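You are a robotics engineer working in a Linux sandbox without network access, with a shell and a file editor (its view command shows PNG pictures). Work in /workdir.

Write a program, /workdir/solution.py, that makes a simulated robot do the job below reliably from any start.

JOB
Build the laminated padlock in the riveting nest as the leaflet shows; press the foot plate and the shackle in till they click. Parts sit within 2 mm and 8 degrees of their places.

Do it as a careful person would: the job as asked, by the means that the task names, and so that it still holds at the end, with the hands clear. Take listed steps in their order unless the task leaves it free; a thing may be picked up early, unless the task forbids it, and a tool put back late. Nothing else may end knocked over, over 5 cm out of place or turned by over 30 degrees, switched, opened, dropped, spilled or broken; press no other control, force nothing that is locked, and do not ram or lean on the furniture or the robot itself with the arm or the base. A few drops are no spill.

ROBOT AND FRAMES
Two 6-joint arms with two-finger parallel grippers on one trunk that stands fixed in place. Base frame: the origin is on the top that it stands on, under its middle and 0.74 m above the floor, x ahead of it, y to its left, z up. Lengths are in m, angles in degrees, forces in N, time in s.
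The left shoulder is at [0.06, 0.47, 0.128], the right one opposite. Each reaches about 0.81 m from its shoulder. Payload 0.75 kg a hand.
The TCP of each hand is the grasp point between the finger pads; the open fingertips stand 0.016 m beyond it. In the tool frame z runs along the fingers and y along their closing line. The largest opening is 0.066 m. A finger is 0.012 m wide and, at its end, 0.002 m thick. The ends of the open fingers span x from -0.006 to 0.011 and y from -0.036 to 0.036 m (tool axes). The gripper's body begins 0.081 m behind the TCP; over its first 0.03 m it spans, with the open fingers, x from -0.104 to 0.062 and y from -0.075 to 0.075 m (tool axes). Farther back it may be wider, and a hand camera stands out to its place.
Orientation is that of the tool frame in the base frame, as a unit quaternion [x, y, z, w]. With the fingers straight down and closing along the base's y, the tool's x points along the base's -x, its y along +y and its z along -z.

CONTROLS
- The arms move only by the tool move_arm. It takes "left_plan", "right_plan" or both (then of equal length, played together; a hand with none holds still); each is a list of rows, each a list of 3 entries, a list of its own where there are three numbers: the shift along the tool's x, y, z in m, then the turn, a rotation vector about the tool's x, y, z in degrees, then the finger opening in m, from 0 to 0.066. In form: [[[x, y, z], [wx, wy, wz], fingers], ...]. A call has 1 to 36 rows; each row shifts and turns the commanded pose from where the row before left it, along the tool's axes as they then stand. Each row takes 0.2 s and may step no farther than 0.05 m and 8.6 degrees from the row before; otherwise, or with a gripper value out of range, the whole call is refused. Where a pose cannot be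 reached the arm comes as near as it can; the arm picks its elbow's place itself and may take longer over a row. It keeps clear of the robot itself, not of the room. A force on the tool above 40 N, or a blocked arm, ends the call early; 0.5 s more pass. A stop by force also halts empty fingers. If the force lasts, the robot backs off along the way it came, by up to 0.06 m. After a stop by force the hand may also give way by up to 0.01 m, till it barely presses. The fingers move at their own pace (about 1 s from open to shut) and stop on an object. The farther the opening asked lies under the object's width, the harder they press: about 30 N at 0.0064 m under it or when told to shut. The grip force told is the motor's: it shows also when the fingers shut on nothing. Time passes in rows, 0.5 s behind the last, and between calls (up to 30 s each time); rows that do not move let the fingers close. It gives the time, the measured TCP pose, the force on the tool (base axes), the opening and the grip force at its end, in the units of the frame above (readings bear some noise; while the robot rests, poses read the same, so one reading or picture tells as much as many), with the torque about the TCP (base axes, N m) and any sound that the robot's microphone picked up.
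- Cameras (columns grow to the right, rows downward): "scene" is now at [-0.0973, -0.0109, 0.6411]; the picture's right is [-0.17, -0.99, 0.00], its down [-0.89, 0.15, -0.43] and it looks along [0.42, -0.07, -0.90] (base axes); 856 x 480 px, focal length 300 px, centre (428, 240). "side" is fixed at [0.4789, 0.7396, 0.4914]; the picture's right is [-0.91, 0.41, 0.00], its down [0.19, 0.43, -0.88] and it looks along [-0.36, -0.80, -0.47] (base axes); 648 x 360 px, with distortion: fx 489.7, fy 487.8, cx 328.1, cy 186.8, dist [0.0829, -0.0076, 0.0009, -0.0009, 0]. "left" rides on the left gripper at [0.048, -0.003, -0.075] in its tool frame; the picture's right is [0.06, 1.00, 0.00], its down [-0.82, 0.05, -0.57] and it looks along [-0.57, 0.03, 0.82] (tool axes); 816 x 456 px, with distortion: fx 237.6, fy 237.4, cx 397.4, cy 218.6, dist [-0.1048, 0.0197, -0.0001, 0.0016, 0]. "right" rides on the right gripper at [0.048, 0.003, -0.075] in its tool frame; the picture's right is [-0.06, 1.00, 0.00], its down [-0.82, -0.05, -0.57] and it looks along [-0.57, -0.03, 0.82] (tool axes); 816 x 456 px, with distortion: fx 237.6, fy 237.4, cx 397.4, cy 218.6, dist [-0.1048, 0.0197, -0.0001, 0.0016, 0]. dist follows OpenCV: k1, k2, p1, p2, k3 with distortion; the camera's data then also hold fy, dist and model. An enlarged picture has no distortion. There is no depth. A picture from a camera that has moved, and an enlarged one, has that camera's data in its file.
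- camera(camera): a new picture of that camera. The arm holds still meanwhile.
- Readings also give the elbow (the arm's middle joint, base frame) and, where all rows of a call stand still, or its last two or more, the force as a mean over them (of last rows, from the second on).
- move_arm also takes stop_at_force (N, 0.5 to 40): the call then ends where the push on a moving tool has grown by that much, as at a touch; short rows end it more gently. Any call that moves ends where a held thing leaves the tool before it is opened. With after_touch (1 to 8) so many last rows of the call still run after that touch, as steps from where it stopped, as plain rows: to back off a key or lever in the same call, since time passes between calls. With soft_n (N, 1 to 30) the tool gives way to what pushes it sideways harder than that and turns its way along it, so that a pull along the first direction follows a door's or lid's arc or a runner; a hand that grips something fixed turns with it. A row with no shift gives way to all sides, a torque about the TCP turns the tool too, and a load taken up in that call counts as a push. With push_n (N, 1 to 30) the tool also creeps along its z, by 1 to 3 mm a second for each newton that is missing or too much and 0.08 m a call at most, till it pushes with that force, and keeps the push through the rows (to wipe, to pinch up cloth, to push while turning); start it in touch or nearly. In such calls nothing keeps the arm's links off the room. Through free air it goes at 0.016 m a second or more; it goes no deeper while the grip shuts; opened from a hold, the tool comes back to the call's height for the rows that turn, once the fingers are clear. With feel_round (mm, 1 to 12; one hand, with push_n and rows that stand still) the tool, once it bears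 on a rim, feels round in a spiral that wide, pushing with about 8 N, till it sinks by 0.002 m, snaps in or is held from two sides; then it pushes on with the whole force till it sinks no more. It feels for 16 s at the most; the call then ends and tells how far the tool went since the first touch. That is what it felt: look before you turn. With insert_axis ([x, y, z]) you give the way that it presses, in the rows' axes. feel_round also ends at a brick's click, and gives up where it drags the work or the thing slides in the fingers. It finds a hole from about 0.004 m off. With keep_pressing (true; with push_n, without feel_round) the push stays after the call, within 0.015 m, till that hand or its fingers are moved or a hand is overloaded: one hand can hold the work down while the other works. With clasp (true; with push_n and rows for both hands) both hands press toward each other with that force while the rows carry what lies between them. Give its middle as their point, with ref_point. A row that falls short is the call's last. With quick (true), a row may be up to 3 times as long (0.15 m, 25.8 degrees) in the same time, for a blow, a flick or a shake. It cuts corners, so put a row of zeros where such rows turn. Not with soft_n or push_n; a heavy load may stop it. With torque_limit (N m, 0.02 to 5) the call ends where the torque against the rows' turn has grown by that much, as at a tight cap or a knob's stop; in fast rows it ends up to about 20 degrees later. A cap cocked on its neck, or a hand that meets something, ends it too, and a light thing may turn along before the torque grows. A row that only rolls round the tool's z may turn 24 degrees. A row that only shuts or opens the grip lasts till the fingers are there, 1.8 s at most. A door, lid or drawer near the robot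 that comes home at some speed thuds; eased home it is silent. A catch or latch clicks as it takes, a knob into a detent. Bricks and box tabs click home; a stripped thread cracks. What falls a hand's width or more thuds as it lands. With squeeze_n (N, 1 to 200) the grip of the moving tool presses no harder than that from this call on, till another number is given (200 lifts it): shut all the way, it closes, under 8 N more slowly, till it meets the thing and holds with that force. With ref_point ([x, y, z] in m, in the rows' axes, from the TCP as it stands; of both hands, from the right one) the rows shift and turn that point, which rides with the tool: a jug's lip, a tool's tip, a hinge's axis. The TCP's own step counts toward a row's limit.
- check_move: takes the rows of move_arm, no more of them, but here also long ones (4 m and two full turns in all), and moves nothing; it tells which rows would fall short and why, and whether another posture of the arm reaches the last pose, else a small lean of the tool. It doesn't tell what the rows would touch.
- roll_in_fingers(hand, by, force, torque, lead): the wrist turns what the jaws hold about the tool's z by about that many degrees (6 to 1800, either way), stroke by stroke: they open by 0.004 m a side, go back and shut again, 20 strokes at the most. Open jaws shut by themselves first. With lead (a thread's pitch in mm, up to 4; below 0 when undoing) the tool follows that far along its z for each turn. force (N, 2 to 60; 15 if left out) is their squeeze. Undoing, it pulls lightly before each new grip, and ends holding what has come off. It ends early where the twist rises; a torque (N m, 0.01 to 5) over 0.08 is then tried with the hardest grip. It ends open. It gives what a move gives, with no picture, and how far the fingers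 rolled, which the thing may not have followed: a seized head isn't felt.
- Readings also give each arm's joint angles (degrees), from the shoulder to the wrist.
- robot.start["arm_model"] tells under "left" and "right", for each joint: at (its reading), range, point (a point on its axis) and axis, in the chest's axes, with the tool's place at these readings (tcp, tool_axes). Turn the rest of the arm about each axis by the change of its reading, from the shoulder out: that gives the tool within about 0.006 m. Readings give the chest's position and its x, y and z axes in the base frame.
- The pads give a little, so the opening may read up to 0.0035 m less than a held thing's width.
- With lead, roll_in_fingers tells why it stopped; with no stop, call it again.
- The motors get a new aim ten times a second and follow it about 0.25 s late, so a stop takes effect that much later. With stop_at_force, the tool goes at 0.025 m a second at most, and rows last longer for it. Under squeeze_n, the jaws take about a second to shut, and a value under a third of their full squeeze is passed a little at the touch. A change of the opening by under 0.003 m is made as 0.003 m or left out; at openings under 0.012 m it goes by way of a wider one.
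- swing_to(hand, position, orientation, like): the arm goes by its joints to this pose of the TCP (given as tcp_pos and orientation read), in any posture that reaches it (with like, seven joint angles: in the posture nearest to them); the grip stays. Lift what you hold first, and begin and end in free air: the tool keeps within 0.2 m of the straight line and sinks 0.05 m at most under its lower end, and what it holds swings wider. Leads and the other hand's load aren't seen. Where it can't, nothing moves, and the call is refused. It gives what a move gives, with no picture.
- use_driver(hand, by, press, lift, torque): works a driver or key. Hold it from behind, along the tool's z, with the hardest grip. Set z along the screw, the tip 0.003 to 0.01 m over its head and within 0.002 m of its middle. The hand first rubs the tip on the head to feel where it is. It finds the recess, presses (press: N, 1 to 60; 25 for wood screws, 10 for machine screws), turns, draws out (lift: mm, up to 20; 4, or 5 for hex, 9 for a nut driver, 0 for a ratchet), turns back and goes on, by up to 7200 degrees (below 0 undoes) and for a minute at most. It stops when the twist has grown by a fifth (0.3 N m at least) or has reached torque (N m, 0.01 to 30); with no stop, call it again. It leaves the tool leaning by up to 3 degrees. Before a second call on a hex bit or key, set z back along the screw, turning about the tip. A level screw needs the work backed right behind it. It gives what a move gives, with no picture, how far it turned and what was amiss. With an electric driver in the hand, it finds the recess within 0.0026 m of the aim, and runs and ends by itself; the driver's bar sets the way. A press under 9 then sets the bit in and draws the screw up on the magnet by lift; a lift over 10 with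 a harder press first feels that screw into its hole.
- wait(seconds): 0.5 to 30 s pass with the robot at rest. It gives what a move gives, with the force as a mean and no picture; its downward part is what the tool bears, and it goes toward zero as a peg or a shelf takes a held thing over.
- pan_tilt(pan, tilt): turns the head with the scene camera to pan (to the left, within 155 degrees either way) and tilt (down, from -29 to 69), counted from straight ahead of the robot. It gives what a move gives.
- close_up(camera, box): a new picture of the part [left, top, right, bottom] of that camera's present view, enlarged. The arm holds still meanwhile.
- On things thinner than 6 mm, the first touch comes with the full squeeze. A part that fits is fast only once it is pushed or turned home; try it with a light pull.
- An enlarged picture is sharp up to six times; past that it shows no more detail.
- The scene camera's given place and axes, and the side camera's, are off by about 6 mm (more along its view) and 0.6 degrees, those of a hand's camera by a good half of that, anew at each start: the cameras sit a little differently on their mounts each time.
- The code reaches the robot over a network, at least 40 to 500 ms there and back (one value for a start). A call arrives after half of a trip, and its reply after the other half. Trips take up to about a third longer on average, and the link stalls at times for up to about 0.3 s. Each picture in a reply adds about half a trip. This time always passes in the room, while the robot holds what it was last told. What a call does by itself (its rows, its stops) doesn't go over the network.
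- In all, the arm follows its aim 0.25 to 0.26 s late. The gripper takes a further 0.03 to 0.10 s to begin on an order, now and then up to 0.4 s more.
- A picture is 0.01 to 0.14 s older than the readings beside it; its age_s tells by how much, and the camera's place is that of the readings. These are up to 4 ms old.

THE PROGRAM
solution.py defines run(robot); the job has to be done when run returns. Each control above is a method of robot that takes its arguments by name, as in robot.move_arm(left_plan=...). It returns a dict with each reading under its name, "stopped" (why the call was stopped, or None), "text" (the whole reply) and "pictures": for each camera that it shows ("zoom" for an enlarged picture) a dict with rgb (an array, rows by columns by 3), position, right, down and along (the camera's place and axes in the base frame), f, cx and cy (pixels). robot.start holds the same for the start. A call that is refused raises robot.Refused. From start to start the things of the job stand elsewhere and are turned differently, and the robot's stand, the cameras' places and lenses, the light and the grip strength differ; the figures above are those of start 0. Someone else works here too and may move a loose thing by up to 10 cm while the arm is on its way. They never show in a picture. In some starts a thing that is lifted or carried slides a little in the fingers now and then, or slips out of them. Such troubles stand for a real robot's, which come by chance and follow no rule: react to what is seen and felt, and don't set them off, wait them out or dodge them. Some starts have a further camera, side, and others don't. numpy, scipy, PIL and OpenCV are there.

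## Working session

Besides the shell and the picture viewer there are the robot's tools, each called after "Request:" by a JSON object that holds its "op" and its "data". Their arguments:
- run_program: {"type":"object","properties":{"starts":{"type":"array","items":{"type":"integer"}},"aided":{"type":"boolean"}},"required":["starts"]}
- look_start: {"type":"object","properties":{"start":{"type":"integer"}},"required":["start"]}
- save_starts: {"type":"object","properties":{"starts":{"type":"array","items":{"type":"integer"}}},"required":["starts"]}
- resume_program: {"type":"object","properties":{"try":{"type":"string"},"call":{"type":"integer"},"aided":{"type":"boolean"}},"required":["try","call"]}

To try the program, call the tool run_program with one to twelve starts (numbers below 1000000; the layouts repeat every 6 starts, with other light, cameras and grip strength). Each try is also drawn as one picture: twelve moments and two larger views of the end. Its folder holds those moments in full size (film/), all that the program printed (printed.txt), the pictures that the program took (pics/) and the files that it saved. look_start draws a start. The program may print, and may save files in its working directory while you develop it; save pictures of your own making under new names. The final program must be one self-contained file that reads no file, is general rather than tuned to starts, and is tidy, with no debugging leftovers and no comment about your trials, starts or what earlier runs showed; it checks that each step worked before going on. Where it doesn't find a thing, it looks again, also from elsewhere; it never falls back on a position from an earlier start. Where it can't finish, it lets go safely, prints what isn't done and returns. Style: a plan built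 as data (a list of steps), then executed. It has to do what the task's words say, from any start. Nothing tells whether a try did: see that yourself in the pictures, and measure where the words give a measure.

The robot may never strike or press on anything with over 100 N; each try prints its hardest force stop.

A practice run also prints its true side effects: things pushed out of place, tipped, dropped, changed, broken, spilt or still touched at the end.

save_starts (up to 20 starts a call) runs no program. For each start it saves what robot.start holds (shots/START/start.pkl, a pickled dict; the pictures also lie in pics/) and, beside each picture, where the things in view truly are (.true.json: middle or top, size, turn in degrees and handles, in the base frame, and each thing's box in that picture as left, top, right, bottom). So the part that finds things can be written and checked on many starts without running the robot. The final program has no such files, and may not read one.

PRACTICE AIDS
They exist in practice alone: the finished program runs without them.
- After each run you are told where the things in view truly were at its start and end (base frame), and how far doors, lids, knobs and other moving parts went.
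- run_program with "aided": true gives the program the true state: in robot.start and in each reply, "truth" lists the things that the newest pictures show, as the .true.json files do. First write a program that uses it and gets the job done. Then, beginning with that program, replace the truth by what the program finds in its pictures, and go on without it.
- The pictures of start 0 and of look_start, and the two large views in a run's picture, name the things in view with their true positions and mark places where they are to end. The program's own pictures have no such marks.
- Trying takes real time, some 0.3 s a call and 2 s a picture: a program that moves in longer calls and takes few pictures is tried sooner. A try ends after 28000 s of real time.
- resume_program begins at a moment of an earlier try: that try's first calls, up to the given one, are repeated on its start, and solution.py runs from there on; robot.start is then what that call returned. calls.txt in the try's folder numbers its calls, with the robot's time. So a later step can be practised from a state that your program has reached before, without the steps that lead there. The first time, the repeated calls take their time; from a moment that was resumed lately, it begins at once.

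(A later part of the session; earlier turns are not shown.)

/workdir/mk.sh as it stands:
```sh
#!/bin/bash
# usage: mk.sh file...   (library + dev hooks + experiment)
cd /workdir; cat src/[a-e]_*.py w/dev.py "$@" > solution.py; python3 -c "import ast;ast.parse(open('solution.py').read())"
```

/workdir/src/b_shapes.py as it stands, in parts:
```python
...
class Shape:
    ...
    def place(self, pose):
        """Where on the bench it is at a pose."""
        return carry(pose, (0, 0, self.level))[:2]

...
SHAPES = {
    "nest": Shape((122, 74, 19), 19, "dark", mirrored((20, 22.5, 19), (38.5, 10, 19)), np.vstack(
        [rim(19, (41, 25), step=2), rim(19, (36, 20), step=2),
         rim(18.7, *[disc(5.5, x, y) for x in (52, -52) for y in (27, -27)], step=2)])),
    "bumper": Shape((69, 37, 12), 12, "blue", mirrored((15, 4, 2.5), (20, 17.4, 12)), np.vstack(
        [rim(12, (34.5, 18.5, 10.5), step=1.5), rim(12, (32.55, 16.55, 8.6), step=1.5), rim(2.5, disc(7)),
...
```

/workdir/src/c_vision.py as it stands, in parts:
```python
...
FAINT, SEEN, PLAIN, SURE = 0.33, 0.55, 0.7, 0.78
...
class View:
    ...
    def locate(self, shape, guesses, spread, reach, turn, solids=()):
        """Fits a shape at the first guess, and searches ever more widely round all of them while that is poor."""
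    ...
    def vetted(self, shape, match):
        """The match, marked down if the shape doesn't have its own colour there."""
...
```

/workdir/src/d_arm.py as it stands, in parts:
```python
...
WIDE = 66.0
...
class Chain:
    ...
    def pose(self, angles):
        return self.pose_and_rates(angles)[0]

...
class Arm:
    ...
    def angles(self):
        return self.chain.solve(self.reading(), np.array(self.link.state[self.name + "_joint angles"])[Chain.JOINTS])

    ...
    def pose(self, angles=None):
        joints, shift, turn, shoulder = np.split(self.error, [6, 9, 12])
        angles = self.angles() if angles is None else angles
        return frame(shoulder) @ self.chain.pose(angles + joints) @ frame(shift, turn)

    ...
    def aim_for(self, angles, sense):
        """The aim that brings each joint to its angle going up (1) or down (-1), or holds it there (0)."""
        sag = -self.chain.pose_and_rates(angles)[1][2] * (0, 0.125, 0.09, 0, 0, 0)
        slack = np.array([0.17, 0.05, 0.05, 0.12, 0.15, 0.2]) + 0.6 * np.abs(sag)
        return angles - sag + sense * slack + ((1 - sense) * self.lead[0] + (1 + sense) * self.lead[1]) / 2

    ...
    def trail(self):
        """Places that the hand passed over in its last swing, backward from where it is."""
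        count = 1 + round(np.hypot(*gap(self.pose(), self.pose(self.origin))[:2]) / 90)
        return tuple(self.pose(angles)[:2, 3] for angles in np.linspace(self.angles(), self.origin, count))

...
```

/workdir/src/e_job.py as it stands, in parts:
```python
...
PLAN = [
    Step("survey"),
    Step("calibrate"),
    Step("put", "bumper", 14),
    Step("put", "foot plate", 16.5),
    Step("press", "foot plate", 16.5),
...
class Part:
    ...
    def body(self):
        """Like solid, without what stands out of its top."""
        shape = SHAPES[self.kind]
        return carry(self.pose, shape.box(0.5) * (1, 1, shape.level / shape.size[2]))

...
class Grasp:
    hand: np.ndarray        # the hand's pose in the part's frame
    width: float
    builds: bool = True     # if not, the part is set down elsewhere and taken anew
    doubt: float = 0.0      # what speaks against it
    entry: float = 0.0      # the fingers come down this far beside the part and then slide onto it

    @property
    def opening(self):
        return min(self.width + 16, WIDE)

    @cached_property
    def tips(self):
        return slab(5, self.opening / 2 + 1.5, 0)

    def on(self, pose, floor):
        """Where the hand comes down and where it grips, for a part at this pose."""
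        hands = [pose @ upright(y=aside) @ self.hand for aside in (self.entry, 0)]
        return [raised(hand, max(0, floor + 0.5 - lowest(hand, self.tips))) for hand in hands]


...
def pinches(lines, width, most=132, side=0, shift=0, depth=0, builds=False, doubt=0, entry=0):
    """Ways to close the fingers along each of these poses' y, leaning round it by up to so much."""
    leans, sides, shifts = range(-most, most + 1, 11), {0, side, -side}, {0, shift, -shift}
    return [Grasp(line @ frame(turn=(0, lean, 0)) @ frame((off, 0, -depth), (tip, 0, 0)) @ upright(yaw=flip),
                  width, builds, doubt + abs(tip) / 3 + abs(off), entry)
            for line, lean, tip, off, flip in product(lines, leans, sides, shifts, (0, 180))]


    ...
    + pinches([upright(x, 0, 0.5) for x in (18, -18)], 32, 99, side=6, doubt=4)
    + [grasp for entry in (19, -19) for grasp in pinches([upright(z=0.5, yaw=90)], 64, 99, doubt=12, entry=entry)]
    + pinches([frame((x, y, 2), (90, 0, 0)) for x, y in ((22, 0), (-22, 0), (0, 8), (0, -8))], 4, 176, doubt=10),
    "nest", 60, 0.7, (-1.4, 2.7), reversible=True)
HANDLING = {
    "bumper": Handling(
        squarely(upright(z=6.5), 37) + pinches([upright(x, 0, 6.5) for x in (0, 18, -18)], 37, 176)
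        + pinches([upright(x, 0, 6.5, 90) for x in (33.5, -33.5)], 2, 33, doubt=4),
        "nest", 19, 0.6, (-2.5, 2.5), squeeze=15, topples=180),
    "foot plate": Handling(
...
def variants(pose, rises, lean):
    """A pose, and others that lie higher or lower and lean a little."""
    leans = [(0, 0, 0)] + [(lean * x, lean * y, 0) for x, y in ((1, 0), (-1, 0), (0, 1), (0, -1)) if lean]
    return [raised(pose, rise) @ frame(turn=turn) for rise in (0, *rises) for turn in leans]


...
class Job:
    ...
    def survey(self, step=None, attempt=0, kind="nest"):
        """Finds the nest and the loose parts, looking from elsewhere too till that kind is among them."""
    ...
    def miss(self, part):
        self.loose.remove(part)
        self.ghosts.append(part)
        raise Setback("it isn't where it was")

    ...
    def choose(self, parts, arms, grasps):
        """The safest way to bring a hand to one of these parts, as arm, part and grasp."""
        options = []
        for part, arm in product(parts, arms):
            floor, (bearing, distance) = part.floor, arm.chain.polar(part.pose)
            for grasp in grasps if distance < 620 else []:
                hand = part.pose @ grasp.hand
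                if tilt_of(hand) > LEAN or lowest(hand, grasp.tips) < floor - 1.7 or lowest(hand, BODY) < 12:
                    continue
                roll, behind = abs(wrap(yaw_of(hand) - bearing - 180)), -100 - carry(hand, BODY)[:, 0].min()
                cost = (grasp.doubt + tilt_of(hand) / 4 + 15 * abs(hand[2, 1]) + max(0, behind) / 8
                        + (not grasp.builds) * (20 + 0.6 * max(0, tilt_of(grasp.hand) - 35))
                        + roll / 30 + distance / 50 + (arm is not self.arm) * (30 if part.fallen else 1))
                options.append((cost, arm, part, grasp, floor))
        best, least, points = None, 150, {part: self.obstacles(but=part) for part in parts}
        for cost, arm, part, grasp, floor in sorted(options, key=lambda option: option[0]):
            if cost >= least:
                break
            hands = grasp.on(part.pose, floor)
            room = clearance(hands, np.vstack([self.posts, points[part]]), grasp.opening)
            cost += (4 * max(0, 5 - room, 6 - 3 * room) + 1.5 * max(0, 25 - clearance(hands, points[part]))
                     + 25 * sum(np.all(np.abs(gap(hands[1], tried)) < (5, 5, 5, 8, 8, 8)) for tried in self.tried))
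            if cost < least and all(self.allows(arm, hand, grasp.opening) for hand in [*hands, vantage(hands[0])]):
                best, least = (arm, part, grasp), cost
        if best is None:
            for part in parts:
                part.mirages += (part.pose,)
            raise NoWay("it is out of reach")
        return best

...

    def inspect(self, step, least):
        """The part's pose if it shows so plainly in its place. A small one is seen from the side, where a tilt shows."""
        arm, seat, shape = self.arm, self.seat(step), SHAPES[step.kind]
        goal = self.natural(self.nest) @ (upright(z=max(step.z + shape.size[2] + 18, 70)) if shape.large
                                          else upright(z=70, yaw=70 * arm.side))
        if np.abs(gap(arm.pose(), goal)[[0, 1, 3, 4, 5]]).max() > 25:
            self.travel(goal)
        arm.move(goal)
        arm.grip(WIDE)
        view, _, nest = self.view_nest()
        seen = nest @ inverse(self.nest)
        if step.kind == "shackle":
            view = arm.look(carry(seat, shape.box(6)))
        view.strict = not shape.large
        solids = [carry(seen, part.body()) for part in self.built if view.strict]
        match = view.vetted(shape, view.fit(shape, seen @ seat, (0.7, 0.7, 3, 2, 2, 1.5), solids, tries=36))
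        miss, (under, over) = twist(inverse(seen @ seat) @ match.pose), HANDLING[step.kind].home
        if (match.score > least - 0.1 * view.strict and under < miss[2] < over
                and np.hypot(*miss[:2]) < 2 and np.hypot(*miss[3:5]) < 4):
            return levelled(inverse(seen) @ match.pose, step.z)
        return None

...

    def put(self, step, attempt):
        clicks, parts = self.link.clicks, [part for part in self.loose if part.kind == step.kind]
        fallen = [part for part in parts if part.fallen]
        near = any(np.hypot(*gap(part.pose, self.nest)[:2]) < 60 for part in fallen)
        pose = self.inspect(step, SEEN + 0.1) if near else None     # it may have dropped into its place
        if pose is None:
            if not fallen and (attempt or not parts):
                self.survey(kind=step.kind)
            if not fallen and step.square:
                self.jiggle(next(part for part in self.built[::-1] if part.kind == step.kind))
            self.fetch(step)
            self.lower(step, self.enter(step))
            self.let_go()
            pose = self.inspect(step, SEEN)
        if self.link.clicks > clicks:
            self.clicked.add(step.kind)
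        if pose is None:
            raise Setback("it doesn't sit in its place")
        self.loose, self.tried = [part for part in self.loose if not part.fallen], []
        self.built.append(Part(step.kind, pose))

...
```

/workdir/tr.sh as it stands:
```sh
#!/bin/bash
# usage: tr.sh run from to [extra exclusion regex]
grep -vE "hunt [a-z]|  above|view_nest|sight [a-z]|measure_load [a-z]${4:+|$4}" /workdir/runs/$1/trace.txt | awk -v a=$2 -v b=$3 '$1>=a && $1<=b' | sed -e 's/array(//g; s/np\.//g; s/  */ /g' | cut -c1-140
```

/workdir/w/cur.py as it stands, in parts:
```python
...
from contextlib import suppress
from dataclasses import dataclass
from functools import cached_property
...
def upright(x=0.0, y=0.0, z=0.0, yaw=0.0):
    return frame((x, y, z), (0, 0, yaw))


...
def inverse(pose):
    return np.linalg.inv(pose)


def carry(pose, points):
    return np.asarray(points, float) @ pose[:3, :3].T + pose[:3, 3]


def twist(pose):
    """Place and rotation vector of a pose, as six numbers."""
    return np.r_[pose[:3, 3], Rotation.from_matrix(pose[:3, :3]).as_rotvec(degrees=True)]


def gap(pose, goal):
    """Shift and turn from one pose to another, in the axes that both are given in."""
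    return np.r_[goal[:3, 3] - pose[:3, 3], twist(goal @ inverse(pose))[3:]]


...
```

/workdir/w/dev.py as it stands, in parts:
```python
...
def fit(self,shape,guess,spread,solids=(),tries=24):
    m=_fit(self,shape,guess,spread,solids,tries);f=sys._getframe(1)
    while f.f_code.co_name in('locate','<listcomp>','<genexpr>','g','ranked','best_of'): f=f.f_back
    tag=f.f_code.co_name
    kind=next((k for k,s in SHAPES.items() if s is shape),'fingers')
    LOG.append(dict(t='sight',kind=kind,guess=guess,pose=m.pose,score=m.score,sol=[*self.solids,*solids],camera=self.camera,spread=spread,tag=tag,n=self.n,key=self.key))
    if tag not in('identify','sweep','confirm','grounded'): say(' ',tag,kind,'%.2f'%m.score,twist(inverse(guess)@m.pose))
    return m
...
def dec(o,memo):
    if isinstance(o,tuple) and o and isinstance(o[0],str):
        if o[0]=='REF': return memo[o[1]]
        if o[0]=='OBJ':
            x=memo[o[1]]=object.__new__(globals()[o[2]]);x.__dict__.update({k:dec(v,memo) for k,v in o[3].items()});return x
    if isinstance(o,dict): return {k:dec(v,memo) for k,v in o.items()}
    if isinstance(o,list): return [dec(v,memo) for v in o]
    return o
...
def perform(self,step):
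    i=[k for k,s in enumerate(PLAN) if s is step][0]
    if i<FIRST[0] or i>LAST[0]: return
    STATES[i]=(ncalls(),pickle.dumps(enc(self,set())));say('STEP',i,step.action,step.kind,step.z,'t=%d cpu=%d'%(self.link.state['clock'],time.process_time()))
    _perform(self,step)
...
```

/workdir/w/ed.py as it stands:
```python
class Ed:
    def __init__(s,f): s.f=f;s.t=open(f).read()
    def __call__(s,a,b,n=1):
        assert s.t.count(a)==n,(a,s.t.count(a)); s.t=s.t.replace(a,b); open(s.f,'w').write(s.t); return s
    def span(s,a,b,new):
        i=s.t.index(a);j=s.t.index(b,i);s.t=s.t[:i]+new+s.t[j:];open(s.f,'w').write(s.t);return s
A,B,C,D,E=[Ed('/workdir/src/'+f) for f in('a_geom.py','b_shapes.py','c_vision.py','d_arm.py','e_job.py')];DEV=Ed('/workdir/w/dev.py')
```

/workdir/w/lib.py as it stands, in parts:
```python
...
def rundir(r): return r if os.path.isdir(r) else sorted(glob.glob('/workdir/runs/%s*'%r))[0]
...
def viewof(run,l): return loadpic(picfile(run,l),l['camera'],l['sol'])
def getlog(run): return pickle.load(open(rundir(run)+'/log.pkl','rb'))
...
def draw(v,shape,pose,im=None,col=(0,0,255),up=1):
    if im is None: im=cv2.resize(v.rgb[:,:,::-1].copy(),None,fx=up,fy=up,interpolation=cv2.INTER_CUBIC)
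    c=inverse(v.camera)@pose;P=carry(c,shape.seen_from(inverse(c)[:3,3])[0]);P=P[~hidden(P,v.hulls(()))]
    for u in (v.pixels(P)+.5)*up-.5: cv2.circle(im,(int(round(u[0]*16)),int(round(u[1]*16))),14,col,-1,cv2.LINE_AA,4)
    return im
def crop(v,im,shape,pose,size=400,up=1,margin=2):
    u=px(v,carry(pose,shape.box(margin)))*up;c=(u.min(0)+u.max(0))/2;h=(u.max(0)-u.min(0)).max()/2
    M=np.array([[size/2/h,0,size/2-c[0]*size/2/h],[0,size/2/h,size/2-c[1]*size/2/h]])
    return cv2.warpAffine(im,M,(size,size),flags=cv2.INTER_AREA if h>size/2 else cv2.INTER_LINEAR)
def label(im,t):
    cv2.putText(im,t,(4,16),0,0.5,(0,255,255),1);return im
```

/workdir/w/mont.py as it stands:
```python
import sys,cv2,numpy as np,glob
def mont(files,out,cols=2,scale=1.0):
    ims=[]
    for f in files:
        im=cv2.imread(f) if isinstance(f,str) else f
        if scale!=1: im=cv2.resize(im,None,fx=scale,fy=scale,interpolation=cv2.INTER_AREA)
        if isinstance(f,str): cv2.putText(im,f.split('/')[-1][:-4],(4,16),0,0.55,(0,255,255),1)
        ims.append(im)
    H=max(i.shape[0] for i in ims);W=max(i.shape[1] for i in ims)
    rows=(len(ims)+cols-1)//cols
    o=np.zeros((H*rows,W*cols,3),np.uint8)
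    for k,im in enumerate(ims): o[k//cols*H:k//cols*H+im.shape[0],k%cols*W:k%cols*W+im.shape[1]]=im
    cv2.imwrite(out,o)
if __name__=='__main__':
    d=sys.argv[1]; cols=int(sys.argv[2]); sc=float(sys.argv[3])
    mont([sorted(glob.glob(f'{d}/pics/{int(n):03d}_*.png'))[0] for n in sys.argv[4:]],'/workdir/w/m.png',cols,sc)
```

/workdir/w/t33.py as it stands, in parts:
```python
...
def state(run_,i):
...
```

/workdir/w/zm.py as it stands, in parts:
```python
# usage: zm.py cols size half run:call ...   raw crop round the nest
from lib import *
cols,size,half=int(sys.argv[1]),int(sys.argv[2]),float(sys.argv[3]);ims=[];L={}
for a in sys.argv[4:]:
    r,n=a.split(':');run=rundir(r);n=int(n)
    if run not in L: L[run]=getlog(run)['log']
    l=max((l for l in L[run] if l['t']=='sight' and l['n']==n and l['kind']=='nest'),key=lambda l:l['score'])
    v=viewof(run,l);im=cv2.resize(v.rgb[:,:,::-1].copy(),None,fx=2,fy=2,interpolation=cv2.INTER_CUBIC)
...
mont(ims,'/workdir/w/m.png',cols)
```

```bash
kill -- -$(cat /tmp/bash_jobs.1000/abcd63dabcd3/pid) 2>/dev/null; cat /tmp/bash_jobs.1000/abcd63dabcd3/stdout | tail -1; cd /workdir/w && python3 - <<'EOF'
from ed import *
E('''    entry: float = 0.0      # the fingers come down this far beside the part and then slide onto it

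    @property
    def opening(self):
        return min(self.width + 16, WIDE)
''','''    entry: float = 0.0      # the fingers come down this far beside the part and then slide onto it
    spare: float = 16.0     # how much wider than the part they stand

    @property
    def opening(self):
        return min(self.width + self.spare, WIDE)

    @cached_property
    def narrowed(self):
        """The same grip for tight places."""
        return replace(self, spare=5.0)
''')
E('''                options.append((cost, arm, part, grasp, floor))
''','''                options += [(cost, arm, part, grasp, floor), (cost + 12, arm, part, grasp.narrowed, floor)]
''')
E('''    + [grasp for entry in (19, -19) for grasp in pinches([upright(z=0.5, yaw=90)], 64, 99, doubt=12, entry=entry)]
''','''    + [grasp for entry, doubt in ((19, 12), (-19, 12), (0, 24))
       for grasp in pinches([upright(z=0.5, yaw=90)], 64, 99, doubt=doubt, entry=entry)]
''')
A('from dataclasses import dataclass','from dataclasses import dataclass, replace')
EOF
export OMP_NUM_THREADS=1 OPENBLAS_NUM_THREADS=1; timeout 500 python3 t57.py "latch plate" 20 & timeout 500 python3 -m cProfile -s cumtime t57.py dog 2 | head -30 | cut -c1-150; wait
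```

```text
80 none 1 <-1.5 3 <0 2 <1.5 3 {(64, 66.0, True, False): 9, (32, 48, False, True): 28, (32, 48, False, False): 42} 286s
8 none 0 <-1.5 0 <0 0 <1.5 0 {(14, 30.0, False, False): 6, (8, 24.0, False, False): 1, (14, 30.0, False, True): 1} 68s
         5661402 function calls (5644348 primitive calls) in 69.249 seconds

   Ordered by: cumulative time

   ncalls  tottime  percall  cumtime  percall filename:lineno(function)
    393/1    0.007    0.000   69.253   69.253 {built-in method builtins.exec}
        1    0.007    0.007   69.253   69.253 t57.py:1(<module>)
        8    0.288    0.036   67.856    8.482 e_job.py:529(choose)
     3887    0.049    0.000   62.434    0.016 e_job.py:222(clearance)
    16315    0.071    0.000   62.249    0.004 {built-in method builtins.min}
    19184    0.259    0.000   62.157    0.003 e_job.py:225(<genexpr>)
    15385   17.526    0.001   51.852    0.003 a_geom.py:121(outside)
   180682   34.999    0.000   34.999    0.000 {method 'reduce' of 'numpy.ufunc' objects}
    32047    0.106    0.000   34.379    0.001 {method 'max' of 'numpy.ndarray' objects}
    47432    0.056    0.000   34.332    0.001 _methods.py:41(_amax)
    15385    3.911    0.000    4.259    0.000 a_geom.py:116(hull)
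      348    0.001    0.000    4.214    0.012 {built-in method builtins.all}
      666    0.005    0.000    4.214    0.006 e_job.py:551(<genexpr>)
      396    0.004    0.000    4.206    0.011 e_job.py:297(allows)
   120300    4.043    0.000    4.085    0.000 a_geom.py:43(carry)
      663    0.035    0.000    3.442    0.005 d_arm.py:139(solve)
      663    0.124    0.000    3.301    0.005 d_arm.py:82(solve)
      396    0.004    0.000    2.909    0.007 d_arm.py:147(reaches)
     8625    0.482    0.000    1.980    0.000 d_arm.py:68(pose_and_rates)
    24359    0.145    0.000    1.772    0.000 a_geom.py:39(inverse)
       56    0.006    0.000    1.753    0.031 __init__.py:1(<module>)
    24359    0.845    0.000    1.620    0.000 _linalg.py:557(inv)
    89944    0.286    0.000    1.295    0.000 a_geom.py:21(frame)
     8358    0.037    0.000    1.183    0.000 a_geom.py:52(gap)
80 none 1 <-1.5 1 <0 1 <1.5 1 {(64, 66.0, True, False): 6, (32, 48.0, False, True): 27, (32, 37.0, False, True): 4, (32, 48.0, False, False): 36, (32, 37.0, False, False): 2, (64, 66.0, False, False): 4} 144s
```

```bash
cd /workdir && cat > w/x52.py <<'EOF'

RESUME[0]=('052_start66',14);LAST[0]=15
EOF
grep "STEP 14" runs/052_start66/trace.txt; ./mk.sh w/x52.py
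```

```text
502 STEP 14 put latch plate 40.5 t=531 cpu=97
```

```bash
cd /workdir && cat > w/x52.py <<'EOF'

CASE=('052_start66',14,532,1,'latch plate',[(105,5),(180,-90)],14)
_init2=Job.__init__
def init(self,robot):
    r,i,n,a,kind,trail,LAST[0]=CASE;RESUME[0]=(r,i);_init2(self,robot);BASE[0]=n
    self.link.state.update(robot.start)
    for x in self.arms: x.aim=x.aim_for(x.angles(),np.zeros(6))
    self.arm=self.arms[a];self.arm.opening=0
    gone=min((p for p in self.loose if p.kind==kind),key=lambda p:np.hypot(*(p.pose[:2,3]-(250,-193))))
    self.loose=[p for p in self.loose if p is not gone]+[Part(kind,upright(*trail[0],130),True,tuple(np.array(trail,float)))]
Job.__init__=init
EOF
./mk.sh w/x52.py
```

```text
(no output)
```

Request:
{"op": "resume_program", "data": {"try": "052_start66", "call": 532}}

```text
start 66: the program ran to its end; ended at 1282 s after 460 calls; force stops 0; side effects: pad latch1 is still touched; picture: runs/053_start66/film.png
truly, at the start (base frame, m): padlock bumper middle [0.198, 0.227, 0.006], turned 78.0 degrees; bore plate middle [0.025, -0.305, 0.02], turned 175.0 degrees; bore plate middle [0.034, -0.244, 0.02], turned 170.0 degrees; bore plate middle [0.043, -0.182, 0.02], turned 173.0 degrees; bore plate middle [0.052, -0.121, 0.02], turned 169.0 degrees; latch plate middle [0.26, -0.254, 0.02], turned -167.0 degrees; latch plate middle [0.25, -0.193, 0.02], turned -172.0 degrees; latch plate middle [0.24, -0.132, 0.02], turned -169.0 degrees; shackle plate middle [0.229, -0.071, 0.02], turned -173.0 degrees; shackle plate middle [0.219, -0.01, 0.02], turned -167.0 degrees; padlock core middle [0.198, 0.064, 0.011], turned 108.0 degrees; padlock cam middle [0.106, 0.221, 0.006], turned 103.0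 degrees; locking dog middle [0.159, 0.305, 0.006], turned 73.0 degrees; locking dog middle [0.028, 0.297, 0.006], turned 61.0 degrees; riveted foot plate middle [0.304, 0.237, 0.022], turned 111.0 degrees; padlock shackle middle [0.025, 0.144, 0.043], turned 77.0 degrees
truly, at the end (base frame, m): padlock bumper middle [0.105, 0.009, 0.022], turned 90.0 degrees; bore plate middle [0.105, 0.009, 0.037], turned -90.0 degrees; bore plate middle [0.105, 0.009, 0.025], turned 90.0 degrees; bore plate middle [0.105, 0.009, 0.029], turned 90.0 degrees; bore plate middle [0.105, 0.009, 0.033], turned 90.0 degrees; latch plate middle [0.105, 0.008, 0.041], turned -90.0 degrees; latch plate middle [0.105, 0.006, 0.066], turned -90.0 degrees; latch plate middle [0.24, -0.132, 0.02], turned -169.0 degrees; shackle plate middle [0.229, -0.071, 0.02], turned -173.0 degrees; shackle plate middle [0.22, -0.009, 0.02], turned -168.0 degrees; padlock core middle [0.105, 0.009, 0.033], turned 90.0 degrees; padlock cam middle [0.105, 0.008, 0.044], turned 89.0 degrees; locking dog middle [0.105, -0.003, 0.044], turned 91.0 degrees; locking dog middle [0.106, 0.024, 0.047], turned 90.0 degrees; riveted foot plate middle [0.105, 0.008, 0.04], turned 90.0 degrees; padlock shackle middle [0.025, 0.144, 0.043], turned 77.0 degrees
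restored clock 531.6 567.2
put latch plate: the fingers don't get down beside it
put latch plate: it doesn't go down
put latch plate: it doesn't go down
STOPPED 779 stopped (right hand): the held thing left the tool; the commanded pose is now the measured one
put latch plate: it slipped out of the fingers
put latch plate: it doesn't go down
STOPPED 845 stopped (left hand): the held thing left the tool; the commanded pose is now the measured one
put latch plate: it slipped out of the fingers
put latch plate: it doesn't go down
put latch plate: it doesn't go down
Not done: put latch plate, put latch plate, put shackle plate, put shackle plate, put shackle, press shackle, clear
```

```bash
cd /workdir && ./tr.sh 053_start66 0 999 "confirm|survey|HEARD|shake|find_seat" | head -30
```

```text
532 STEP 14 put latch plate 40.5 t=567 cpu=1
536 inspect latch plate 0.76 [-0.5 -0.4 -2.9 0.4 0. 0.5]
543 hunt ('latch plate', [167.6, -23.8, 1.2]), 'tilt 0')
543 TAKE right latch plate [167.6 -23.8 1.2] r459 roll-68 lean11 side0 rel10 w 64 False doubt 24 body 25 room 4
547 sight ('latch plate', '0.90', [168.4, -24.2, 0.6]), True)
556 land [-0.2 -1.3 3.8]
556 SETBACK the fingers don't get down beside it
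568 hunt ('latch plate', [168.5, -27. , 0.7]), 'tilt 0')
568 TAKE right latch plate [168.5 -27. 0.7] r456 roll111 lean0 side0 rel0 w 64 False doubt 24 body 38 room 3
572 sight ('latch plate', '0.89', [168.4, -27.5, 0.4]), True)
575 land [ 0. 0. -0.4]
582 land [ 0.6 -0.1 -0.3]
586 put_aside ([ 140. , -300. , 0.3]), 'tilt 0')
590 sight ('latch plate', '0.91', [ 140.7, -299.2, 0.5]), False_)
590 TAKE right latch plate [ 140.7 -299.2 0.5] r188 roll-89 lean0 side0 rel0 w 32 True doubt 0 body 83 room 42
594 sight ('latch plate', '0.86', [ 141. , -299.5, 0.3]), False_)
597 land [-0.5 0.1 0.5]
604 measure_load ([ 1. , 0. , 0.1, -0.4, -0.1, 0.2]), 30.8)
607 land [-0.3 0.5 0.1]
611 measure_load ([ 0.9, 0. , 0.2, -0.6, -0.1, 0.1]), 30.8)
614 land [-0.4 0.5 0.2]
641 SETBACK it doesn't go down
645 land [0. 0.6 0.2]
649 put_aside ([ 140. , -300. , 0.3]), 'tilt 0')
670 land [-0.5 0.3 0.3]
681 sight ('latch plate', '0.91', [ 140.5, -300. , 0.4]), False_)
681 TAKE right latch plate [ 140.5 -300. 0.4] r188 roll0 lean0 side0 rel0 w 32 True doubt 0 body 76 room 37
685 sight ('latch plate', '0.89', [ 140.4, -300.7, 0.3]), False_)
688 land [0.3 0.4 0. ]
695 measure_load ([-1.2, 0. , 0.4, -0. , 0.5, -0.3]), 30.8)
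```

```bash
cd /workdir && ./tr.sh 053_start66 696 1100 "confirm|survey|HEARD|shake|find_seat|sight|measure_load|land" | uniq | head -40; awk '$1>=600 && $1<=642' runs/053_start66/trace.txt | grep above | sed -e 's/  */ /g' | awk 'NR%3==1'; tail -22 runs/053_start66/calls.txt | tr '\n' ';'; cd w; python3 - <<'EOF'
from lib import *
print(sorted({l['n'] for l in getlog('053')['log'] if l['t']=='sight' and l['kind']=='nest'}))
print(sorted({l['n'] for l in getlog('052_start66')['log'] if l['t']=='sight' and l['kind']=='nest' and l['n']>480}))
EOF
```

```text
727 SETBACK it doesn't go down
735 put_aside ([ 160. , -300. , 0.3]), 'tilt 0')
767 TAKE right latch plate [ 160.1 -300.1 0.4] r197 roll0 lean0 side0 rel0 w 32 True doubt 0 body 76 room 29
779 STOPPED stopped (right hand): the held thing left the tool; the commanded pose is now the measured one
780 SETBACK it slipped out of the fingers
780 holding NO 0.0
789 inspect latch plate 0.39 [ 0.4 -0.5 -1.8 0.3 -0.5 -0.3]
797 hunt ('latch plate', [98.5, 1.2, 60.6]), 'tilt 0')
797 TAKE left latch plate [98.5 1.2 60.6] r470 roll-6 lean0 side0 rel0 w 32 True doubt 0 body 82 room 14
843 SETBACK it doesn't go down
845 STOPPED stopped (left hand): the held thing left the tool; the commanded pose is now the measured one
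846 SETBACK it slipped out of the fingers
846 holding NO 0.0
858 hunt ('latch plate', [198.7, 240.3, 0.7]), 'tilt 0')
858 TAKE left latch plate [198.7 240.3 0.7] r268 roll-10 lean0 side0 rel0 w 32 True doubt 0 body 75 room 75
906 SETBACK it doesn't go down
914 put_aside ([180. , 200. , 0.3]), 'tilt 0')
944 TAKE left latch plate [179.1 200.3 0.6] r294 roll0 lean0 side0 rel0 w 32 True doubt 0 body 75 room 73
992 SETBACK it doesn't go down
992 SETBACK tried too often
609 above [ 1.1 -0.6 19.4 -0. -0.3 0. ]
617 above [ 0.4 -0.3 6.7 -0. -0.1 0.2]
622 above [ 0.6 -0.4 7.8 -0.3 -0.3 0.2]
626 above [ 0.5 -0.3 6.7 0. -0.6 0. ]
631 above [ 0.1 -0.5 7.7 -0.1 -0.6 0.2]
635 above [ 0.7 -0.3 6.6 -0.1 -0.5 0. ]
971 1242.3 s swing_to;972 1243.1 s swing_to;973 1247.1 s move_arm;974 1247.9 s swing_to;975 1248.7 s swing_to;976 1252.7 s move_arm;977 1253.5 s swing_to;978 1254.3 s swing_to;979 1258.3 s move_arm;980 1259.1 s swing_to;981 1259.9 s swing_to;982 1263.9 s move_arm;983 1264.7 s swing_to;984 1265.5 s swing_to;985 1269.5 s move_arm;986 1270.3 s swing_to;987 1271.1 s swing_to;988 1275.1 s move_arm;989 1275.9 s swing_to;990 1276.7 s swing_to;991 1280.7 s move_arm;992 1281.6 s swing_to;[536, 605, 609, 612, 616, 696, 702, 789, 812, 818, 875, 881, 963, 967]
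[487, 490, 494, 502]
```

```bash
cd /workdir && python3 w/zm.py 4 420 42 052_start66:502 053:536 053:605 053:696 053:789 053:875 053:963; ./tr.sh 052_start66 502 532 "confirm|survey|find_seat"
```

```text
502 inspect dog 0.84 [ 0.6 -0.5 0.3 1.2 1. -0.4]
502 STEP 14 put latch plate 40.5 t=531 cpu=97
507 land [-0.2 0. 0.2]
511 shake ((1.5,), {})
519 sight ('latch plate', '0.92', [ 246.3, -197.4, 18.4]), False_)
519 TAKE right latch plate [ 246.3 -197.4 18.4] r330 roll-47 lean0 side0 rel0 w 32 True doubt 0 body 94 room 7
523 sight ('latch plate', '0.89', [ 246.8, -197.7, 18.5]), False_)
526 land [ 0.2 -0.2 -0.3]
531 STOPPED stopped (right hand): the held thing left the tool; the commanded pose is now the measured one
531 HEARD thud
532 SETBACK it slipped out of the fingers
532 holding NO 0.0
```

View /workdir/w/m.png

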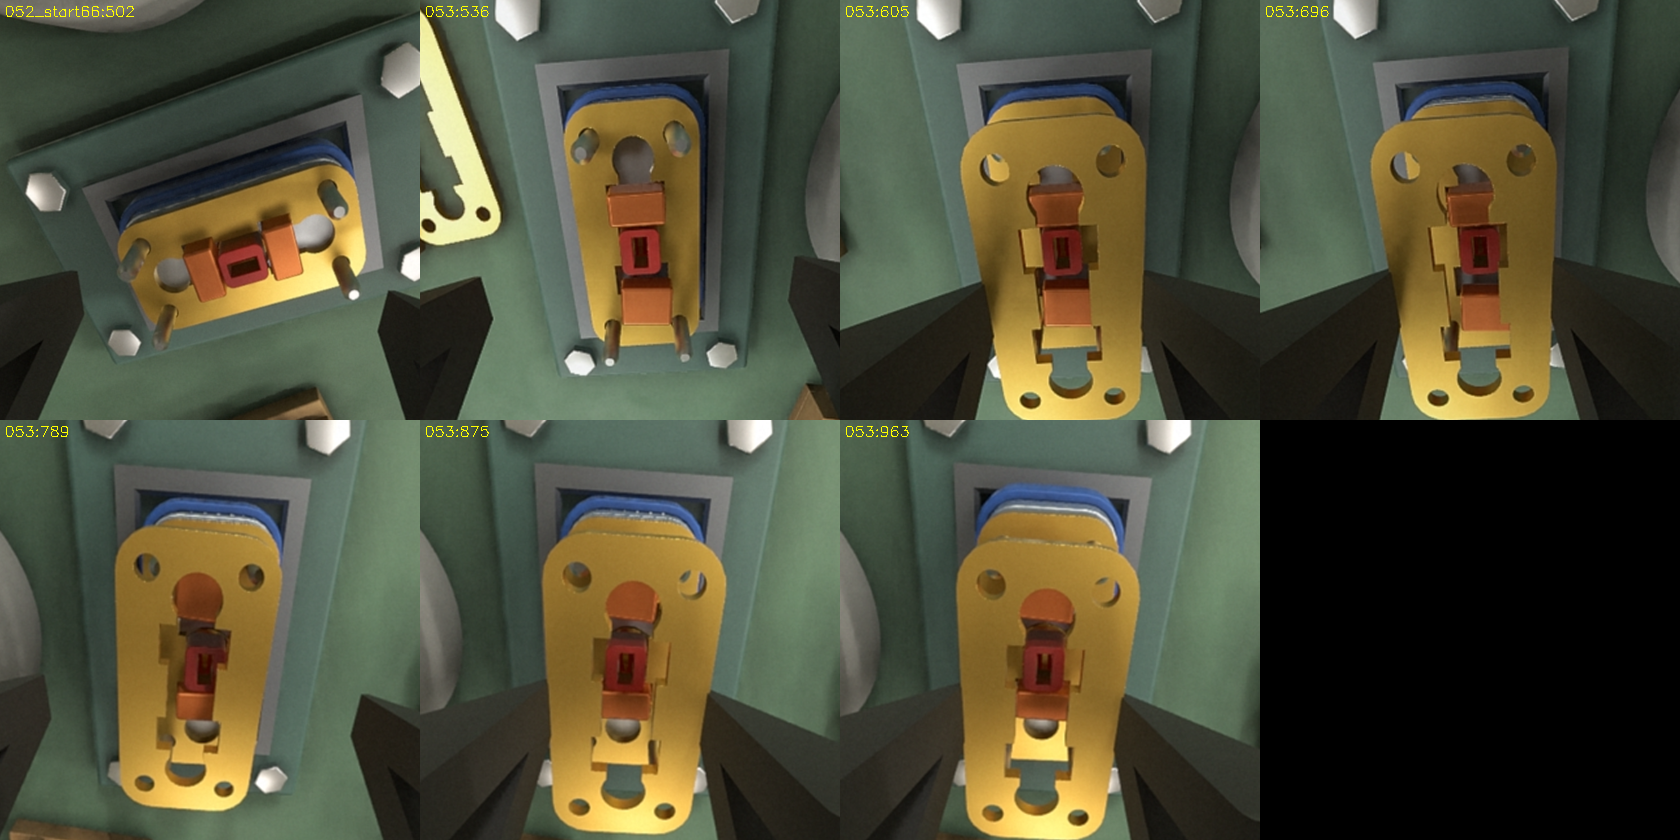

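```bash
cd /workdir && awk '$1>=660 && $1<=845' runs/053_start66/trace.txt | grep -E "above|land|shake|measure_load \(|SETB|HEARD" | sed -e 's/array(//g; s/  */ /g' | uniq | awk '!/above/ || ++k%2' | cut -c1-80 | head -64; cd w; python3 - <<'EOF'
from lib import *
C=[l for l in getlog('053')['log'] if l['t']=='call']
for n,l in enumerate(C,533):
    if 668<=n<=677 or 752<=n<=764:
        r=l['r'];print(n,l['control'],np.round(np.array(r.get('right_tcp_pos',0))*1000,1),r.get('right_opening'),r.get('right_ft_force'))
EOF
```

```text
670 land [-0.5 0.3 0.3]
674 shake ((1.5,), {})
688 land [0.3 0.4 0. ]
695 measure_load ([-1.2, 0. , 0.4, -0. , 0.5, -0.3]), 30.8)
700 land [ 0.3 0.4 -0.2]
702 above [-0.9 -0.3 13.7 0.2 0.4 0.1]
703 above [ 0.4 -0.1 5.8 -0. -0. 0.1]
705 shake ((1.0,), {})
706 above [ 0.7 -0.3 6. 0.1 -0.2 0.1]
708 shake ((1.125,), {})
709 above [ 0.6 -0.2 5.8 -0.1 -0.2 0.1]
711 shake ((1.25,), {})
712 above [ 0.4 -0.2 5.9 -0. -0.3 0.1]
714 shake ((1.375,), {})
715 above [ 0.8 -0. 5.8 0. -0.4 -0.1]
717 shake ((1.5,), {})
718 above [ 0.6 -0.5 6. -0.1 -0.2 -0.1]
720 shake ((1.625,), {})
721 above [ 0.6 -0.5 5.9 -0.1 -0.2 0.2]
723 shake ((1.75,), {})
724 above [ 0.7 -0.5 6. -0.2 -0.2 0.1]
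726 shake ((1.875,), {})
727 SETBACK it doesn't go down
731 land [-0.2 -0.5 0.1]
756 land [-0.2 0.3 0.4]
760 shake ((1.5,), {})
774 land [ 0.2 -0.2 0.2]
780 SETBACK it slipped out of the fingers
804 land [0.2 0.5 0.5]
811 measure_load ([-0.1, -0. , -0.9, -0.2, 0.2, 0.6]), 30.8)
816 land [0.4 0.2 0. ]
818 above [ 1. -0.3 13.1 0.1 -0.6 -0.1]
821 shake ((1.0,), {})
821 above [-0.3 -1.2 6.2 -0.3 0. 0.4]
824 shake ((1.125,), {})
824 above [-0.8 -0.9 9.3 -0.3 0.5 0.4]
827 shake ((1.25,), {})
827 above [-0.3 -1.1 6. -0. 0.3 0.5]
830 shake ((1.375,), {})
830 above [-0.4 -1. 5.7 -0.1 0.4 0.6]
833 shake ((1.5,), {})
833 above [-0.5 -1. 5.7 -0. 0.4 0.6]
836 shake ((1.625,), {})
836 above [-0.8 -0.8 9. -0.2 0.6 0.7]
839 shake ((1.75,), {})
839 above [-0.6 -1. 7.8 -0.3 0.7 0.6]
842 shake ((1.875,), {})
843 SETBACK it doesn't go down
845 HEARD thud
668 swing_to [102.6   6.5  55.3] 0.0499 [-0.4, 1.5, 4.0]
669 swing_to [100.9   7.1  71. ] 0.0499 [0.8, 0.8, -6.1]
670 swing_to [101.9   7.6  55.7] 0.0499 [0.9, 1.7, 3.8]
671 swing_to [101.7   7.7  55.5] 0.0499 [-0.6, -0.1, -1.5]
672 move_arm [102.2   7.6  55.4] 0.0315 [0.6, -0.4, 0.1]
673 swing_to [102.1   7.1  55.5] 0.0315 [0.8, 3.6, -2.9]
674 move_arm [102.4   7.8  55.6] 0.0315 [0.6, 4.7, 0.1]
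675 swing_to [102.4   7.7  55.5] 0.0315 [-0.5, -0.1, 0.1]
676 move_arm [102.2   7.8  55.6] 0.066 [0.1, 0.4, -0.2]
677 swing_to [101.    7.4  85.7] 0.066 [0.2, 4.2, -4.4]
752 move_arm [ 99.2   8.5 146.8] 0.0499 [-2.1, -13.3, -2.2]
753 swing_to [102.2   7.3  72.2] 0.0499 [0.5, 2.1, 4.2]
754 swing_to [103.1   7.2  55. ] 0.0499 [-0.2, 2.5, 3.1]
755 swing_to [101.3   6.3  71.3] 0.0499 [0.0, -0.1, -6.0]
756 swing_to [101.9   7.3  55.8] 0.0499 [0.5, 2.2, 4.3]
757 swing_to [102.3   7.1  55.3] 0.0499 [0.5, 3.5, -1.0]
758 move_arm [102.    7.1  55.3] 0.0315 [-0.3, -1.2, -0.9]
759 swing_to [102.2   6.8  55.6] 0.0315 [1.6, 8.3, -1.4]
760 move_arm [102.4   7.5  56.1] 0.0315 [-0.5, -3.4, -0.3]
761 swing_to [102.3   7.3  56.1] 0.0315 [0.2, 1.4, 0.4]
762 move_arm [102.2   7.3  56.1] 0.066 [0.4, -0.1, -1.2]
763 swing_to [102.3   6.7  85.2] 0.066 [0.0, -0.5, -5.5]
764 move_arm [102.2   6.8  85.5] 0.066 [0.1, 0.1, -5.6]
```

```bash
cd /workdir/w && cat > t58.py <<'EOF'
from lib import *
ims=[]
for a in sys.argv[1:]:
    r,n=a.split(':');run=rundir(r);n=int(n)
    l=max((l for l in getlog(run)['log'] if l['t']=='sight' and l['n']==n and l['kind']=='nest'),key=lambda l:l['score'])
    v=viewof(run,l);v.solids=[];im=cv2.resize(v.rgb[:,:,::-1].copy(),None,fx=4,fy=4,interpolation=cv2.INTER_CUBIC)
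    for kind,x in (('dog',10.4),('cam',0),('dog',-10.4)):
        seat=l['pose']@upright(x,0,36.5);draw(v,SHAPES[kind],seat,im,(255,255,0),4)
        m=v.locate(SHAPES[kind],variants(seat,(4,),15),(2,2,3,8,8,4),8,6);print(a,kind,'%.2f'%m.score,twist(inverse(seat)@m.pose).round(1))
    ims.append(label(crop(v,im,Shape((50,30,10),0,'',[],None),l['pose']@upright(z=38),560,4,0),a))
mont(ims,'/workdir/w/m.png',3)
EOF
python3 t58.py 052_start66:502 052_start66:536 053:536 2>&1 | tail -9 || true; grep -n "inspect" ../runs/052_start66/trace.txt | tail -3
```

```text
052_start66:502 dog 0.80 [ 0.3 -1.3 -1.4  0.6  5.4 -0.7]
052_start66:502 cam 0.86 [ 0.6 -1.5 -0.7 -0.3  0.4  0.1]
052_start66:502 dog 0.89 [-0.3 -1.2 -0.8  0.4  4.6 -0.6]
Traceback (most recent call last):
  File "/workdir/w/t58.py", line 5, in <module>
    l=max((l for l in getlog(run)['log'] if l['t']=='sight' and l['n']==n and l['kind']=='nest'),key=lambda l:l['score'])
ValueError: max() iterable argument is empty
255:408   inspect cam 0.78 [ 0.9 -0.2 -0.   0.3  1.3  0. ]
290:460   inspect dog 0.72 [ 0.4 -0.3  0.1  1.   0.7  0. ]
319:502   inspect dog 0.84 [ 0.6 -0.5  0.3  1.2  1.  -0.4]
```

```bash
cd /workdir/w && python3 t58.py 052_start66:502 053:536 053:605 2>&1 | tail -6
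```

```text
053:536 dog 0.74 [ 8.5 -0.2 -0.3 -3.5 -5.1 -5.1]
053:536 cam 0.82 [-0.  -1.1  0.4 -4.2  1.2  0.5]
053:536 dog 0.89 [ 0.1  0.  -0.8  3.4  1.7  1.5]
053:605 dog 0.76 [  7.4   0.    2.4   1.7 -12.4  -2.1]
053:605 cam 0.79 [-0.1 -0.9  0.7 -3.7  1.4  0.3]
053:605 dog 0.81 [ 0.1 -1.4 -0.5 -1.7  1.2  0. ]
```

View /workdir/w/m.png

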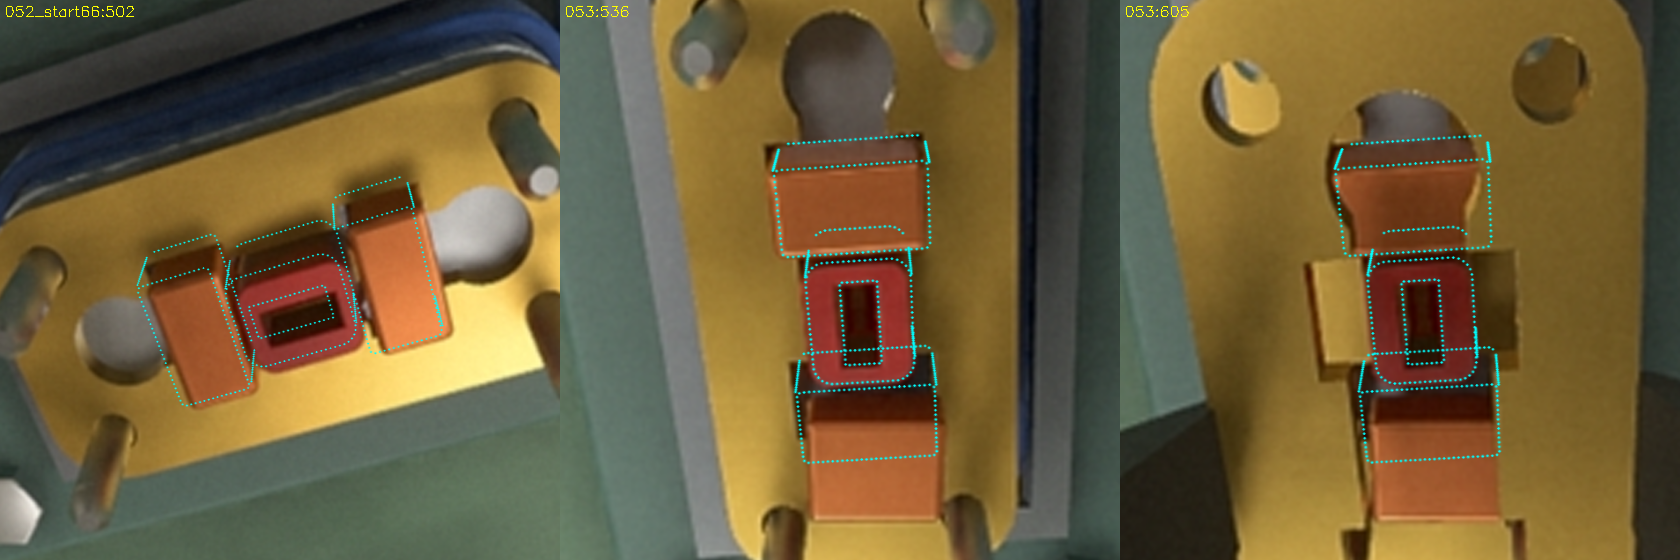

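```bash
cd /workdir/w && cat > t59.py <<'EOF'
from lib import *
exec(open('/workdir/w/dev.py').read().split("STATES={}")[0].split("Setback.__init__=setback")[1])
import re
for run in sorted(glob.glob('/workdir/runs/'+sys.argv[1]+'*')):
    D=getlog(run)
    if 14 not in D['states']: continue
    n,b=D['states'][14];job=dec(pickle.loads(b),{})
    l=max((l for l in D['log'] if l['t']=='sight' and l['n']==n and l['kind']=='nest'),key=lambda l:l['score'])
    li=next(x for x in D['log'] if x['t']=='sight' and x['n']==n and x['tag']=='inspect')
    v=viewof(run,l);v.solids=l['sol'][:2];v.strict=True;seen=l['pose']@inverse(job.nest);out=[]
    for step,part in zip(PLAN[11:14],job.built[-3:]):
        shape,seat=SHAPES[step.kind],job.seat(step);solids=[carry(seen,p.body()) for p in job.built if p is not part]
        m=v.vetted(shape,v.fit(shape,seen@seat,(0.7,0.7,3,2,2,1.5),solids,tries=36));miss=twist(inverse(seen@seat)@m.pose);u,o=HANDLING[step.kind].home
        ok=m.score>.45 and u<miss[2]<o and np.hypot(*miss[:2])<2 and np.hypot(*miss[3:5])<4
        out.append('%s %.2f %s'%(step.kind,m.score,'' if ok else 'FAIL '+str(miss.round(1))))
    print(run[-7:],' | '.join(out),'core',re.findall(r'inspect core (\S+)',open(run+'/trace.txt').read()))
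EOF
export OMP_NUM_THREADS=1 OPENBLAS_NUM_THREADS=1; python3 t59.py 052 > o1.txt & python3 t59.py 039 > o2.txt; wait; cat o1.txt o2.txt
```

```text
start60 cam 0.69  | dog 0.64  | dog 0.62  core ['0.82']
start61 cam 0.72  | dog 0.63  | dog 0.81  core ['0.76']
start62 cam 0.62  | dog 0.67  | dog 0.83  core ['0.83']
start63 cam 0.82  | dog 0.88  | dog 0.69  core ['0.81']
start64 cam 0.73  | dog 0.61  | dog 0.82  core ['0.76']
start65 cam 0.67  | dog 0.62  | dog 0.76  core ['0.79']
start66 cam 0.61  | dog 0.55  | dog 0.84  core ['0.81']
start67 cam 0.70  | dog 0.62  | dog 0.77  core ['0.73']
start68 cam 0.72  | dog 0.65  | dog 0.84  core ['0.79']
start69 cam 0.80  | dog 0.86  | dog 0.74  core ['0.82']
start70 cam 0.78  | dog 0.64  | dog 0.82  core ['0.75']
start71 cam 0.46  | dog 0.52  | dog 0.79  core ['0.77']
start48 cam 0.69  | dog 0.68  | dog 0.83  core ['0.79']
start49 cam 0.69  | dog 0.69  | dog 0.87  core ['0.78']
start50 cam 0.70  | dog 0.72  | dog 0.80  core ['0.83']
start51 cam 0.81  | dog 0.82  | dog 0.47  core ['0.77']
start52 cam 0.74  | dog 0.69  | dog 0.67  core ['0.74']
start53 cam 0.67  | dog 0.71  | dog 0.86  core ['0.78']
start54 cam 0.63  | dog 0.56  | dog 0.77  core ['0.79']
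start55 cam 0.51  | dog 0.62  | dog 0.81  core ['0.79']
start56 cam 0.72  | dog 0.69  | dog 0.86  core ['0.77']
start57 cam 0.77  | dog 0.90  | dog 0.79  core ['0.84']
start59 cam 0.52  | dog 0.63  | dog 0.68  core ['0.79']
```

```bash
cd /workdir/w && python3 - <<'EOF'
from ed import *
E('''    def put(self, step, attempt):''','''    def mend(self, step):
        """Looks at the small parts that stand up in a plate's way, and puts back what was jolted out of place."""
        for earlier in PLAN[:PLAN.index(step)]:
            shape = SHAPES.get(earlier.kind)
            if shape and not shape.large and earlier.z + shape.level > step.z:
                part = min((part for part in self.built if part.kind == earlier.kind),
                           key=lambda part: np.hypot(*gap(part.pose, self.seat(earlier))[:2]))
                if self.inspect(earlier, SEEN, but=part) is None:
                    self.built.remove(part)
                    self.loose.append(Part(part.kind, part.pose, fallen=True))
                    self.perform(earlier)

    def put(self, step, attempt):''')
E('''    def inspect(self, step, least):''','''    def inspect(self, step, least, but=None):''')
E('''for part in self.built if view.strict]''','''for part in self.built if view.strict and part is not but]''')
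E('''            if not fallen and (attempt or not parts):
                self.survey(kind=step.kind)
''','''            if not fallen and attempt and step.square:
                self.mend(step)
            if not fallen and (attempt or not parts):
                self.survey(kind=step.kind)
''')
EOF
cd ..; sed -i 's/(180,-90)\],14)/(180,-90)],15)/' w/x52.py; sed -i 's/if i<FIRST\[0\] or i>LAST\[0\]: return/if sys._getframe(1).f_code.co_name=="mend": say("MEND",step);return _perform(self,step)\n    if i<FIRST[0] or LAST[0]<i<20: return/' w/dev.py; ./mk.sh w/x52.py
```

```text
(no output)
```

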